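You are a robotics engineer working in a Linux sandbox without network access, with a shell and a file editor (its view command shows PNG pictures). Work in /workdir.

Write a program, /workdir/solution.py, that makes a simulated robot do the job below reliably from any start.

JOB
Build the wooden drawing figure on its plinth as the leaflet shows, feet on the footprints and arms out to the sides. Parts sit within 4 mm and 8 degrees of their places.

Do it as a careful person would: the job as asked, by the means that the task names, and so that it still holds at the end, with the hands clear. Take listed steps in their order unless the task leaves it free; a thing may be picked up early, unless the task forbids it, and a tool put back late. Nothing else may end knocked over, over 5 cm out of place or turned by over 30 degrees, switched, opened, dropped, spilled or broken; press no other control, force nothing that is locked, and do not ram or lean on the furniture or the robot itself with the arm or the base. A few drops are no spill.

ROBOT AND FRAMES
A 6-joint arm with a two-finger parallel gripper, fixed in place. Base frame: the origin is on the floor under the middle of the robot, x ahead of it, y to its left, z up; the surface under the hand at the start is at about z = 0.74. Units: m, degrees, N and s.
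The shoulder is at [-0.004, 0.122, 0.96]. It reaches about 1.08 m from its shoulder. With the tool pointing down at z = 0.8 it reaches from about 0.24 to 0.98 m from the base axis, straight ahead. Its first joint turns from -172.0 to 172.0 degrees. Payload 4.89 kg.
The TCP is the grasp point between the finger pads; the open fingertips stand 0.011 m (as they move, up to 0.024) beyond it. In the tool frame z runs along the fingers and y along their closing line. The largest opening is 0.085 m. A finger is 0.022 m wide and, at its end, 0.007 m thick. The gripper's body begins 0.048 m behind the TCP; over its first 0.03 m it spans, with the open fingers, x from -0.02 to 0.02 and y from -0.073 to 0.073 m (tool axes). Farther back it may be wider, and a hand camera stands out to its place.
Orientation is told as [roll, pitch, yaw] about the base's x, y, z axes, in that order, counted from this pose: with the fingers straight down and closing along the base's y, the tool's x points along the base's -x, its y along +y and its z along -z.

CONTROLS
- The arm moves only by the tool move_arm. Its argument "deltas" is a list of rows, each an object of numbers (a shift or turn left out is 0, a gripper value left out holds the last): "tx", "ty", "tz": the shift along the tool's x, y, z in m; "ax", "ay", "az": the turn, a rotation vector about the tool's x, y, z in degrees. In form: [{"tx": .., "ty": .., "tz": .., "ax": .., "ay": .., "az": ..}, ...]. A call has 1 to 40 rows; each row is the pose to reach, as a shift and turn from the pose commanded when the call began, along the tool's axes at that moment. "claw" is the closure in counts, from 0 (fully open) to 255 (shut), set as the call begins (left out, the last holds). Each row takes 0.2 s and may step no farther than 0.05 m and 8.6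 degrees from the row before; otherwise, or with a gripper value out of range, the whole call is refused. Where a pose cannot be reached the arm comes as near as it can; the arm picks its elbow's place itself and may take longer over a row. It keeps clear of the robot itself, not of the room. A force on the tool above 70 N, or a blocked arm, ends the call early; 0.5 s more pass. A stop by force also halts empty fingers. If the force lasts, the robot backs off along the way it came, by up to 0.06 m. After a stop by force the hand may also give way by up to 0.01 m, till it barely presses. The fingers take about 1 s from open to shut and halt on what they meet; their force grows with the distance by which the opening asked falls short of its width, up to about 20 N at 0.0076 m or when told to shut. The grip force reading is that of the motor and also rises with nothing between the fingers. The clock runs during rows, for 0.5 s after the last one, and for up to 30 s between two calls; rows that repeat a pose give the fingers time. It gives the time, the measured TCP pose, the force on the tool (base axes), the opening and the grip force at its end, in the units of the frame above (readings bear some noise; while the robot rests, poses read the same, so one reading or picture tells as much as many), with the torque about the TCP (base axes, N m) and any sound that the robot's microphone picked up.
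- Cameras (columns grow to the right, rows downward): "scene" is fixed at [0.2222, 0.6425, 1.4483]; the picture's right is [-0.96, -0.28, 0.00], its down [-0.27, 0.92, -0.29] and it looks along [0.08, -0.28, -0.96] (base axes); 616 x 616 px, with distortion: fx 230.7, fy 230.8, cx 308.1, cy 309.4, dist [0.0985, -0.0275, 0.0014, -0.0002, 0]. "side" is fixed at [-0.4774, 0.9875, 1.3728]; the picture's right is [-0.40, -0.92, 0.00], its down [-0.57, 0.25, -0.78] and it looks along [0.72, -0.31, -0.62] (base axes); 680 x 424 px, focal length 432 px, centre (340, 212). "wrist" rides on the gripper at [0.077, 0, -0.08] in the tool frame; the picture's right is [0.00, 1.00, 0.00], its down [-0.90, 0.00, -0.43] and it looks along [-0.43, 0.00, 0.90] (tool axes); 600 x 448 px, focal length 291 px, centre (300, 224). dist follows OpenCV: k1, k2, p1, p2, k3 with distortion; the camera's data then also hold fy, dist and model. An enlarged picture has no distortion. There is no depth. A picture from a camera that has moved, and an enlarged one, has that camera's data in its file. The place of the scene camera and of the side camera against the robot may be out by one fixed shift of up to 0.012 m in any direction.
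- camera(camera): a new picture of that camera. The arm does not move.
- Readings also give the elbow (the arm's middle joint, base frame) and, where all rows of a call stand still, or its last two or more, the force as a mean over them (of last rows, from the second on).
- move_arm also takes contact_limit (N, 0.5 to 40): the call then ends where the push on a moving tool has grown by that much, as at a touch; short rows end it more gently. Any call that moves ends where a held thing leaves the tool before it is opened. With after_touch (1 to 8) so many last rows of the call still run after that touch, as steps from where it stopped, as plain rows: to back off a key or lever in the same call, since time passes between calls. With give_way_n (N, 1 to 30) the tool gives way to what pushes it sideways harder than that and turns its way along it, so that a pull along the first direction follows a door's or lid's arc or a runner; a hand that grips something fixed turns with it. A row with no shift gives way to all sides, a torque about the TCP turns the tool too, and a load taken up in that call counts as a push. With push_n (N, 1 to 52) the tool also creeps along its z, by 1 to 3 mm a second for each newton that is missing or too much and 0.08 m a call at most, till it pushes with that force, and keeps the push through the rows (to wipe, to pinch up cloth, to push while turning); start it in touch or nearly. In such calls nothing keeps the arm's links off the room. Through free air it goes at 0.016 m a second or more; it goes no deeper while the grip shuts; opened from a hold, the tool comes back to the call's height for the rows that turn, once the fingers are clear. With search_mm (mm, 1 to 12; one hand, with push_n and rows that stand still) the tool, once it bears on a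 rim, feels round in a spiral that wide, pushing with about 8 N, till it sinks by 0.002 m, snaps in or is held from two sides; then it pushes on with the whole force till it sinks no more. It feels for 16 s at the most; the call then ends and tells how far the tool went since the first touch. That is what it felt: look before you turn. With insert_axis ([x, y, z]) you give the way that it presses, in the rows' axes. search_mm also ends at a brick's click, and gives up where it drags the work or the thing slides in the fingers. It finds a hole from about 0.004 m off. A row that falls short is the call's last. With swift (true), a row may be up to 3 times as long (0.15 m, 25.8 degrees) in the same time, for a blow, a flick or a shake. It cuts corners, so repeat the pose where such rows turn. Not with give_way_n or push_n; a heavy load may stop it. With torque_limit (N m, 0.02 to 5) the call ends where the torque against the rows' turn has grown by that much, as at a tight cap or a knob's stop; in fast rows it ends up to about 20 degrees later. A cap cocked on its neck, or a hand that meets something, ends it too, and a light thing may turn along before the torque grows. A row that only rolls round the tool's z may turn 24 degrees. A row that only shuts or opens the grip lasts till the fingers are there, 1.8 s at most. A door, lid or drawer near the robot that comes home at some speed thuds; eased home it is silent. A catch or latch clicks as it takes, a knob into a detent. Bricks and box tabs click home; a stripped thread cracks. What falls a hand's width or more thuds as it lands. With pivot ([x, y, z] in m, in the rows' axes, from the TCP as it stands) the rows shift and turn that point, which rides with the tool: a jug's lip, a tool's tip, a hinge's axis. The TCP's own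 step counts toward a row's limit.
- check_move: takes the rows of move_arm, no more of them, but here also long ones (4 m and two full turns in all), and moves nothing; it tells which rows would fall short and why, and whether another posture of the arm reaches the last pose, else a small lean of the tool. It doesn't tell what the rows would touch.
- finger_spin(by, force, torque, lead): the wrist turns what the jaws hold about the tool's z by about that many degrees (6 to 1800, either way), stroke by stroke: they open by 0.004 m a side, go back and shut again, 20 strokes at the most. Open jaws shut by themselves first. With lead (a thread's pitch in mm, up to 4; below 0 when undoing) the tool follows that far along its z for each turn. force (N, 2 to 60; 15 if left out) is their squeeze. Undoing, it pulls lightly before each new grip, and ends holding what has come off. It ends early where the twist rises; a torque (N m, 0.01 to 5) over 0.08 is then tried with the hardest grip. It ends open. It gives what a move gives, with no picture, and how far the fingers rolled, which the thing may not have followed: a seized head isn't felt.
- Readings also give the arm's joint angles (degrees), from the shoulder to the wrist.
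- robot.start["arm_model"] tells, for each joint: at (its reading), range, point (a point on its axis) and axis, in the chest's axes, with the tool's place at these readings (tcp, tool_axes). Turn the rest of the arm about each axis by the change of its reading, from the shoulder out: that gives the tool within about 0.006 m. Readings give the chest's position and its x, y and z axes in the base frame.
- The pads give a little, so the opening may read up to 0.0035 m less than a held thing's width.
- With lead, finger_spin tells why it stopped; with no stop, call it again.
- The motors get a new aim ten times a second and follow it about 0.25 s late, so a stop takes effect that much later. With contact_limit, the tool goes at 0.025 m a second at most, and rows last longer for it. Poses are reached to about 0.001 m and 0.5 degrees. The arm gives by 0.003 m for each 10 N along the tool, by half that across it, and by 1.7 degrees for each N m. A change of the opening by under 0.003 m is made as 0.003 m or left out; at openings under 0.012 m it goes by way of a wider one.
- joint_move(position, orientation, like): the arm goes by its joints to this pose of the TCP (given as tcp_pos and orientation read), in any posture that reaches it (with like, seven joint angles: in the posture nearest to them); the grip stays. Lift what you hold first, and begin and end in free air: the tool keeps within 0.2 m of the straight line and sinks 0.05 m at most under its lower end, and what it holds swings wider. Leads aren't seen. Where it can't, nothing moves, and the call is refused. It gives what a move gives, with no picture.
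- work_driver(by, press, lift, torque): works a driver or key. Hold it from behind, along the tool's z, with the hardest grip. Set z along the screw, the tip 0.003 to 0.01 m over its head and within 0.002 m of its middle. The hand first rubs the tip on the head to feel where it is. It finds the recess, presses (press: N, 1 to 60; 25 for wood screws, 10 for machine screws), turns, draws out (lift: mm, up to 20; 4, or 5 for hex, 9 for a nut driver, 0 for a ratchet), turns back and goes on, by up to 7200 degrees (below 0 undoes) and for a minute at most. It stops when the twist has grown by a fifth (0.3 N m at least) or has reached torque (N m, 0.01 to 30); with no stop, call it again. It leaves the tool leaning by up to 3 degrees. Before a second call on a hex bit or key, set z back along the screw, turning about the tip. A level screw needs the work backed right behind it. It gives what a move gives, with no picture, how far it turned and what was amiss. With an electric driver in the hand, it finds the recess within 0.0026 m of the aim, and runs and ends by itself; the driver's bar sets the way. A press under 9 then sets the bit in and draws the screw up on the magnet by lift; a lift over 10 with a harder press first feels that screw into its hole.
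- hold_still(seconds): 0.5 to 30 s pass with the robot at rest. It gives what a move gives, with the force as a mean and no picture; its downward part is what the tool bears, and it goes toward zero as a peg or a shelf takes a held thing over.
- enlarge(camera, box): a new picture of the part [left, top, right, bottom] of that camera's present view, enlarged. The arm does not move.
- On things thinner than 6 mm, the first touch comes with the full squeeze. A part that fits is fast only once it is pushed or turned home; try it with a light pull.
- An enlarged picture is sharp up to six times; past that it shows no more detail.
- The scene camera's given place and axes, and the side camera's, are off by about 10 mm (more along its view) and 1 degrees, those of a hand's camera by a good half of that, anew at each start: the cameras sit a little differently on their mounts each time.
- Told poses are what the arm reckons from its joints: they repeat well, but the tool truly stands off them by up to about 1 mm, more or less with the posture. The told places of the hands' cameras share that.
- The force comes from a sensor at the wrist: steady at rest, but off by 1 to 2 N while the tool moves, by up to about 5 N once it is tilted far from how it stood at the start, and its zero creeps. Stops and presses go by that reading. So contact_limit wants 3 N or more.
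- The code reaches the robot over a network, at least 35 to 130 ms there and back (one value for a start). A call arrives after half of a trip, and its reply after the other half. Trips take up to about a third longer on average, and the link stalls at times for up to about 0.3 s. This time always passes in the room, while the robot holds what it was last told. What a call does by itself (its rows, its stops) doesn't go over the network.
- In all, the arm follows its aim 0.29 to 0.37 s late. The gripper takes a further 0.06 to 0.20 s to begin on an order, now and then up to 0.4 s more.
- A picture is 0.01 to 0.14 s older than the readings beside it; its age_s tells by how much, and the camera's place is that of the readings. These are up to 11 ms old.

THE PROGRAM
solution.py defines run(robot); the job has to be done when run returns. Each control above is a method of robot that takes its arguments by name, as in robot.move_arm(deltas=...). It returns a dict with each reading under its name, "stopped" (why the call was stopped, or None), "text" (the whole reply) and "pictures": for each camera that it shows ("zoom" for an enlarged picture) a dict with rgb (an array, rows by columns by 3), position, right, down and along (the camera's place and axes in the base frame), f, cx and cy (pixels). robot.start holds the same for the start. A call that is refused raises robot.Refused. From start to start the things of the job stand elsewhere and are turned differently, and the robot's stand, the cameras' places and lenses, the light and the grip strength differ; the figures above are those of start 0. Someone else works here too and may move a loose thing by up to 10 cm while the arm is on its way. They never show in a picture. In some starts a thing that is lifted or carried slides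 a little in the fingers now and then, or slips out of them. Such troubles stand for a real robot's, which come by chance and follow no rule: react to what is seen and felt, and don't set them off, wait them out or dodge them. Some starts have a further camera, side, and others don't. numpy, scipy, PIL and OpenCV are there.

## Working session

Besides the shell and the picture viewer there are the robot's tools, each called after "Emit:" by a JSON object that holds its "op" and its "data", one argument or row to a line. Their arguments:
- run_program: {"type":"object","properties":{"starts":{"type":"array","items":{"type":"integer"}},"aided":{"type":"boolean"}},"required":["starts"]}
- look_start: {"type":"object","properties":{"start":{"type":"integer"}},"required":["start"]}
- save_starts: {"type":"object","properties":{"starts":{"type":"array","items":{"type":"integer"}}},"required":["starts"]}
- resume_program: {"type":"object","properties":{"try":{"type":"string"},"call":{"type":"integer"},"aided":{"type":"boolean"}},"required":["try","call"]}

Start 0 reads:
time: 0.0
tcp_pos: [0.4192, 0.339, 1.0233]
orientation: [0.0, 0.0, 0.0]
contact_force: [0.0, 0.0, 0.0]
ft_torque: [0.0, 0.0, 0.0]
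opening: 0.0852
grasp_force: 0.0
joint angles: [27.6, 0.3, 0.0, 107.5, 107.8, 90.0, 27.6]
elbow: [0.0589, 0.0071, 1.3852]
chest position: [-0.0001, -0.0, 0.96]
chest axes: [[1.0, -0.0002, 0.0], [0.0002, 1.0, 0.0], [0.0, 0.0, 1.0]]
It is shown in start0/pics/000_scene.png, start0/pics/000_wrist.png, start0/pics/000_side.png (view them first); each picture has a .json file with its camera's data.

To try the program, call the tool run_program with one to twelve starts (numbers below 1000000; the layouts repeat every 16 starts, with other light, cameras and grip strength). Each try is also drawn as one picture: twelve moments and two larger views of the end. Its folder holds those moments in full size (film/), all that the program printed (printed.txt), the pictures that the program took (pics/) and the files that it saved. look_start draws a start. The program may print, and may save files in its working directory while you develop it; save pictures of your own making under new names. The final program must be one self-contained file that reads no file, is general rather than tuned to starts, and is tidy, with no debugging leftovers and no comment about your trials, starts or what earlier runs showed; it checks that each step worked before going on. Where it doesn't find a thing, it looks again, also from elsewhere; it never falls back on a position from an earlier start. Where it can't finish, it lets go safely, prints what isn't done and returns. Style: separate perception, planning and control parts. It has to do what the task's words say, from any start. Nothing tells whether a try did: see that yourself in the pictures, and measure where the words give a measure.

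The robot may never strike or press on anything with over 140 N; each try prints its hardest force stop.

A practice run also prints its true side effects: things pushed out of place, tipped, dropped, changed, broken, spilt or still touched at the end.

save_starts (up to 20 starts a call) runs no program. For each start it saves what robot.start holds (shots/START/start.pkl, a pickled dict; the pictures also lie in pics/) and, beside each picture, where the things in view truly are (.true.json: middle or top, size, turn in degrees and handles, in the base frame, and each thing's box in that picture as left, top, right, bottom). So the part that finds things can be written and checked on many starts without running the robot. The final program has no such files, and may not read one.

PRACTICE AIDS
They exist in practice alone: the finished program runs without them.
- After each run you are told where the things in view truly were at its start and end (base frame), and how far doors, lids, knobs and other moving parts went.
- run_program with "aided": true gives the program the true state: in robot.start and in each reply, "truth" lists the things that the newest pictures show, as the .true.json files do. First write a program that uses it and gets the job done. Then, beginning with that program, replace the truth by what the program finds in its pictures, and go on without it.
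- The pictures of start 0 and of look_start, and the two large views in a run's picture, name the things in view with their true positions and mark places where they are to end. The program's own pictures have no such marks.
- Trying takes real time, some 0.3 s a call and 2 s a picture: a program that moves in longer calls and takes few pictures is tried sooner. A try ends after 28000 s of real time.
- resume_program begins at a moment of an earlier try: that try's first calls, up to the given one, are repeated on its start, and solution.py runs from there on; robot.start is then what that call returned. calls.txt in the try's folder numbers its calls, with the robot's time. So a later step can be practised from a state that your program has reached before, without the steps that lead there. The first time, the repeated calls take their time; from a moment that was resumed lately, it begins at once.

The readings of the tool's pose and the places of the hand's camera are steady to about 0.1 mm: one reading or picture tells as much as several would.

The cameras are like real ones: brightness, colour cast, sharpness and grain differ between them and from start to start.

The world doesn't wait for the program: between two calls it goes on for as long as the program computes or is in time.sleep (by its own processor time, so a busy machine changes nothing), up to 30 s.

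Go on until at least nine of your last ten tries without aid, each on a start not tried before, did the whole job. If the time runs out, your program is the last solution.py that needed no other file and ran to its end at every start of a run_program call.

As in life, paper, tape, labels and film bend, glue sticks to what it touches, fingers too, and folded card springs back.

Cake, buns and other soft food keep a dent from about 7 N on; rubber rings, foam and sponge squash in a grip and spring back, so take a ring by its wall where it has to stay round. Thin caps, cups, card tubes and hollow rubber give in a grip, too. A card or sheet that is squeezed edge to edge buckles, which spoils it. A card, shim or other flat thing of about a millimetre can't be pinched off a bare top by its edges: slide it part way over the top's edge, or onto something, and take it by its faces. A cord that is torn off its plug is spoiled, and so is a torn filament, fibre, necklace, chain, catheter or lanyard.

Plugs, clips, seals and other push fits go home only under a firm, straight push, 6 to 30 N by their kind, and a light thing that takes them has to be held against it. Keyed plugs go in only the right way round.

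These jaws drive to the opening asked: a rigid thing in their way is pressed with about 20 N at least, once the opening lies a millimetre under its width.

```bash
cd /workdir && ls -laR . | head -50 && cat start0/pics/*.json && python3 -V && nproc && free -g && pip list 2>/dev/null
```

```text
.:
total 16
drwxr-xr-x  4 agent agent 4096 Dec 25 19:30 .
drwxr-xr-x 22 root  root  4096 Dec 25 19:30 ..
drwxr-xr-x  2 agent agent 4096 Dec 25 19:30 pics
drwxr-xr-x  3 agent agent 4096 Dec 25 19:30 start0

./pics:
total 8
drwxr-xr-x 2 agent agent 4096 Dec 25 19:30 .
drwxr-xr-x 4 agent agent 4096 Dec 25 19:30 ..

./start0:
total 12
drwxr-xr-x 3 agent agent 4096 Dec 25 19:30 .
drwxr-xr-x 4 agent agent 4096 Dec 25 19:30 ..
drwxr-xr-x 2 agent agent 4096 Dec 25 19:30 pics

./start0/pics:
total 1364
drwxr-xr-x 2 agent agent   4096 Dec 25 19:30 .
drwxr-xr-x 3 agent agent   4096 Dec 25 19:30 ..
-rw-r--r-- 1 agent agent    274 Jan  1  1970 000_scene.json
-rw-r--r-- 1 agent agent 500299 Jan  1  1970 000_scene.png
-rw-r--r-- 1 agent agent    200 Jan  1  1970 000_side.json
-rw-r--r-- 1 agent agent 436823 Jan  1  1970 000_side.png
-rw-r--r-- 1 agent agent    195 Jan  1  1970 000_wrist.json
-rw-r--r-- 1 agent agent 430650 Jan  1  1970 000_wrist.png
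{"position": [0.2222, 0.6425, 1.4483], "right": [-0.9608, -0.2771, 0.0], "down": [-0.2653, 0.92, -0.2886], "along": [0.08, -0.2773, -0.9574], "f": 230.7, "cx": 308.1, "cy": 309.4, "fy": 230.8, "dist": [0.0985, -0.0275, 0.0014, -0.0002, 0], "model": "radial", "age_s": 0.102}{"position": [-0.4774, 0.9875, 1.3728], "right": [-0.4006, -0.9162, 0.0], "down": [-0.5701, 0.2493, -0.7828], "along": [0.7173, -0.3136, -0.6222], "f": 431.6, "cx": 340.0, "cy": 212.0, "age_s": 0.107}{"position": [0.3424, 0.3394, 1.1038], "right": [0.0007, 1.0, -0.0005], "down": [0.9033, -0.0004, 0.429], "along": [0.429, -0.0008, -0.9033], "f": 290.8, "cx": 300.0, "cy": 224.0, "age_s": 0.041}Python 3.13.15
2
               total        used        free      shared  buff/cache   available
Mem:               3           0           3           0           0           3
Swap:              0           0           0
```

View /workdir/start0/pics/000_scene.png

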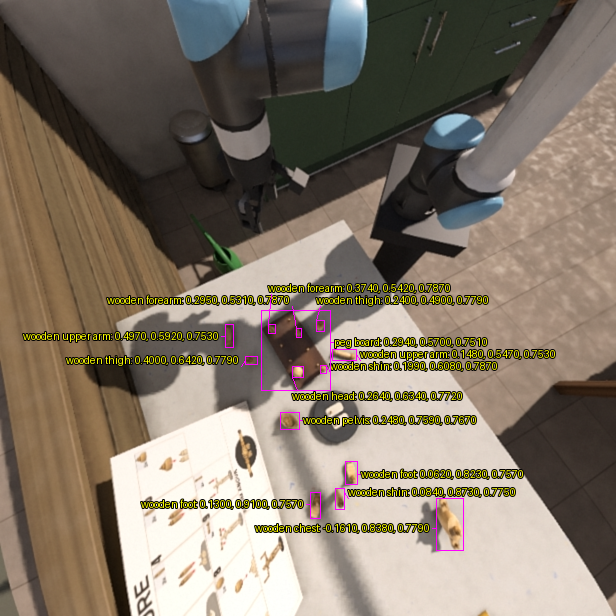

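View /workdir/start0/pics/000_wrist.png

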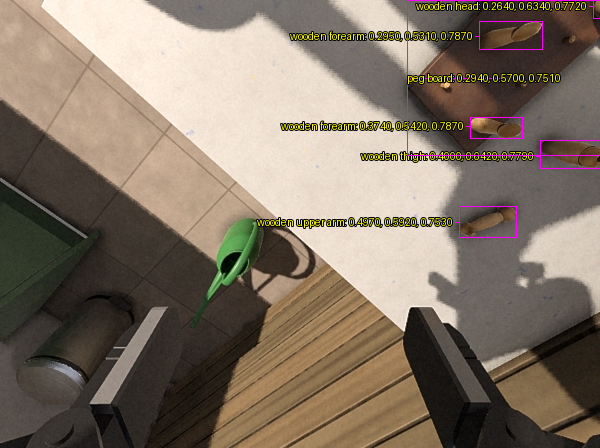

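View /workdir/start0/pics/000_side.png

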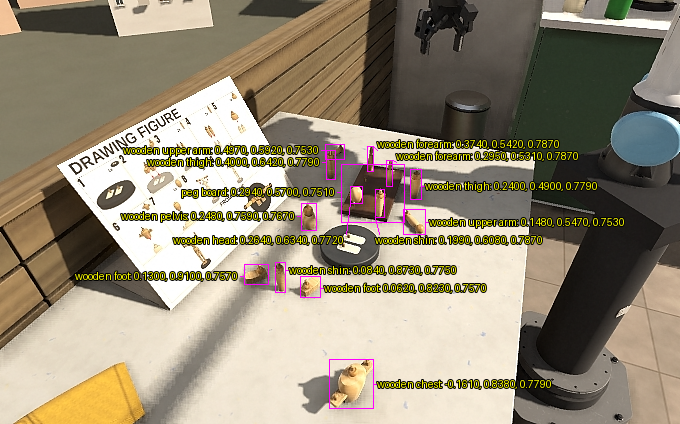

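Emit:
{"op": "save_starts", "data": {
  "starts": [0,1,2,3,4,5,6,7,8,9,10,11,12,13,14,15]
}}

```text
shots/0: start.pkl, pics/000_scene.true.json, pics/000_wrist.true.json, pics/000_side.true.json
shots/1: start.pkl, pics/000_scene.true.json, pics/000_wrist.true.json, pics/000_side.true.json
shots/2: start.pkl, pics/000_scene.true.json, pics/000_wrist.true.json, pics/000_side.true.json
shots/3: start.pkl, pics/000_scene.true.json, pics/000_wrist.true.json, pics/000_side.true.json
shots/4: start.pkl, pics/000_scene.true.json, pics/000_wrist.true.json, pics/000_side.true.json
shots/5: start.pkl, pics/000_scene.true.json, pics/000_wrist.true.json, pics/000_side.true.json
shots/6: start.pkl, pics/000_scene.true.json, pics/000_wrist.true.json, pics/000_side.true.json
shots/7: start.pkl, pics/000_scene.true.json, pics/000_wrist.true.json, pics/000_side.true.json
shots/8: start.pkl, pics/000_scene.true.json, pics/000_wrist.true.json, pics/000_side.true.json
shots/9: start.pkl, pics/000_scene.true.json, pics/000_wrist.true.json, pics/000_side.true.json
shots/10: start.pkl, pics/000_scene.true.json, pics/000_wrist.true.json, pics/000_side.true.json
shots/11: start.pkl, pics/000_scene.true.json, pics/000_wrist.true.json, pics/000_side.true.json
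shots/12: start.pkl, pics/000_scene.true.json, pics/000_wrist.true.json, pics/000_side.true.json
shots/13: start.pkl, pics/000_scene.true.json, pics/000_wrist.true.json, pics/000_side.true.json
shots/14: start.pkl, pics/000_scene.true.json, pics/000_wrist.true.json, pics/000_side.true.json
shots/15: start.pkl, pics/000_scene.true.json, pics/000_wrist.true.json, pics/000_side.true.json
```

```bash
cd /workdir && ls -R shots/0 && cat shots/0/pics/000_scene.true.json && python3 -c "
import pickle
d=pickle.load(open('shots/0/start.pkl','rb'))
for k,v in d.items():
    if k=='pictures':
        for c,p in v.items():
            print(c,{a:(b.shape if a=='rgb' else b) for a,b in p.items()})
    else: print(k,v)
"
```

```text
shots/0:
pics
start.pkl

shots/0/pics:
000_scene.json
000_scene.png
000_scene.true.json
000_side.json
000_side.png
000_side.true.json
000_wrist.json
000_wrist.png
000_wrist.true.json
{"time_s": 0.0, "things": [{"name": "wooden foot", "centre": [0.062, 0.823, 0.757], "size": [0.021, 0.042, 0.034], "yaw": 27.0, "tilt": 0, "foot_top_z": [0.74, 0.773], "box": [345, 461, 357, 484]}, {"name": "wooden foot", "centre": [0.13, 0.91, 0.757], "size": [0.021, 0.042, 0.034], "yaw": -178.0, "tilt": 0, "foot_top_z": [0.74, 0.773], "box": [310, 492, 320, 518]}, {"name": "wooden shin", "centre": [0.084, 0.873, 0.775], "size": [0.018, 0.018, 0.07], "yaw": -123.0, "tilt": 0, "foot_top_z": [0.74, 0.81], "box": [335, 488, 344, 509]}, {"name": "wooden shin", "centre": [0.199, 0.608, 0.787], "size": [0.018, 0.018, 0.07], "yaw": -76.0, "tilt": 0, "foot_top_z": [0.752, 0.822], "box": [320, 365, 326, 373]}, {"name": "wooden thigh", "centre": [0.4, 0.642, 0.779], "size": [0.024, 0.024, 0.078], "yaw": -162.0, "tilt": 0, "foot_top_z": [0.74, 0.818], "box": [245, 356, 257, 364]}, {"name":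 "wooden thigh", "centre": [0.24, 0.49, 0.779], "size": [0.024, 0.024, 0.078], "yaw": 38.0, "tilt": 0, "foot_top_z": [0.74, 0.818], "box": [316, 320, 324, 331]}, {"name": "wooden pelvis", "centre": [0.248, 0.759, 0.767], "size": [0.054, 0.032, 0.054], "yaw": 171.0, "tilt": 0, "foot_top_z": [0.74, 0.794], "box": [280, 412, 299, 429]}, {"name": "wooden chest", "centre": [-0.161, 0.838, 0.779], "size": [0.088, 0.033, 0.078], "yaw": -64.0, "tilt": 0, "foot_top_z": [0.74, 0.817], "box": [436, 498, 463, 550]}, {"name": "wooden head", "centre": [0.264, 0.634, 0.772], "size": [0.03, 0.03, 0.04], "yaw": -129.0, "tilt": 0, "foot_top_z": [0.752, 0.792], "box": [292, 366, 303, 377]}, {"name": "wooden upper arm", "centre": [0.497, 0.592, 0.753], "size": [0.07, 0.02, 0.026], "yaw": -64.0, "tilt": 0, "foot_top_z": [0.74, 0.766], "box": [225, 324, 233, 347]}, {"name": "wooden upper arm", "centre": [0.148, 0.547, 0.753], "size": [0.07, 0.02, 0.026], "yaw": 3.0, "tilt": 0, "foot_top_z": [0.74, 0.766], "box": [332, 349, 356, 360]}, {"name": "wooden forearm", "centre": [0.295, 0.531, 0.787], "size": [0.016, 0.016, 0.07], "yaw": -40.0, "tilt": 0, "foot_top_z": [0.752, 0.822], "box": [296, 328, 301, 337]}, {"name": "wooden forearm", "centre": [0.374, 0.542, 0.787], "size": [0.016, 0.016, 0.07], "yaw": -40.0, "tilt": 0, "foot_top_z": [0.752, 0.822], "box": [268, 324, 275, 333]}, {"name": "peg board", "centre": [0.294, 0.57, 0.751], "size": [0.21, 0.11, 0.022], "yaw": -40.0, "tilt": 0, "foot_top_z": [0.74, 0.762], "box": [261, 310, 330, 390]}]}stopped None
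text time: 0.0
tcp_pos: [0.4192, 0.339, 1.0233]
orientation: [0.0, 0.0, 0.0]
contact_force: [0.0, 0.0, 0.0]
ft_torque: [0.0, 0.0, 0.0]
opening: 0.0852
grasp_force: 0.0
joint angles: [27.6, 0.3, 0.0, 107.5, 107.8, 90.0, 27.6]
elbow: [0.0589, 0.0071, 1.3852]
chest position: [-0.0001, -0.0, 0.96]
chest axes: [[1.0, -0.0002, 0.0], [0.0002, 1.0, 0.0], [0.0, 0.0, 1.0]]
time 0.0
tcp_pos [0.4192, 0.339, 1.0233]
orientation [0.0, 0.0, 0.0]
contact_force [0.0, 0.0, 0.0]
ft_torque [0.0, 0.0, 0.0]
opening 0.0852
grasp_force 0.0
joint angles [27.6, 0.3, 0.0, 107.5, 107.8, 90.0, 27.6]
elbow [0.0589, 0.0071, 1.3852]
chest position [-0.0001, -0.0, 0.96]
chest axes [[1.0, -0.0002, 0.0], [0.0002, 1.0, 0.0], [0.0, 0.0, 1.0]]
scene {'position': array([0.2222, 0.6425, 1.4483]), 'right': array([-0.9608, -0.2771,  0.    ]), 'down': array([-0.2653,  0.92  , -0.2886]), 'along': array([ 0.08  , -0.2773, -0.9574]), 'f': 230.7, 'cx': 308.1, 'cy': 309.4, 'fy': 230.8, 'dist': array([ 0.0985, -0.0275,  0.0014, -0.0002,  0.    ]), 'model': 'radial', 'age_s': 0.102, 'rgb': (616, 616, 3)}
wrist {'position': array([0.3424, 0.3394, 1.1038]), 'right': array([ 7.e-04,  1.e+00, -5.e-04]), 'down': array([ 9.033e-01, -4.000e-04,  4.290e-01]), 'along': array([ 4.290e-01, -8.000e-04, -9.033e-01]), 'f': 290.8, 'cx': 300.0, 'cy': 224.0, 'age_s': 0.041, 'rgb': (448, 600, 3)}
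side {'position': array([-0.4774,  0.9875,  1.3728]), 'right': array([-0.4006, -0.9162,  0.    ]), 'down': array([-0.5701,  0.2493, -0.7828]), 'along': array([ 0.7173, -0.3136, -0.6222]), 'f': 431.6, 'cx': 340.0, 'cy': 212.0, 'age_s': 0.107, 'rgb': (424, 680, 3)}
arm_model {'at': [27.61, 0.3, 0.0, 107.49, 107.78, 89.99, 27.56], 'range': [[-170.0, 170.0], [-95.0, 112.0], [0.0, 0.0], [2.0, 164.0], [-66.0, 273.0], [-170.0, 170.0], [-175.0, 175.0]], 'point': [[0.06, 0.0, 0.0], [-0.0039, 0.1223, 0.0], [-0.0039, 0.1223, 0.0], [0.0587, 0.0072, 0.425], [0.3895, 0.1802, 0.3053], [0.3306, 0.2927, 0.3053], [0.4192, 0.3391, 0.2053]], 'axis': [[0.0, 0.0, 1.0], [-0.4634, 0.8861, 0.0], [0.0, 0.0, 0.0], [-0.4634, 0.8861, 0.0], [0.4634, -0.8861, 0.0], [-0.8862, -0.4634, 0.0001], [-0.0001, 0.0001, -1.0]], 'slides': [False, False, False, False, False, False, False], 'tcp': [0.4192, 0.3391, 0.0632], 'tool_axes': [[-1.0, -0.0007, 0.0001], [-0.0007, 1.0, 0.0001], [-0.0001, 0.0001, -1.0]]}
```

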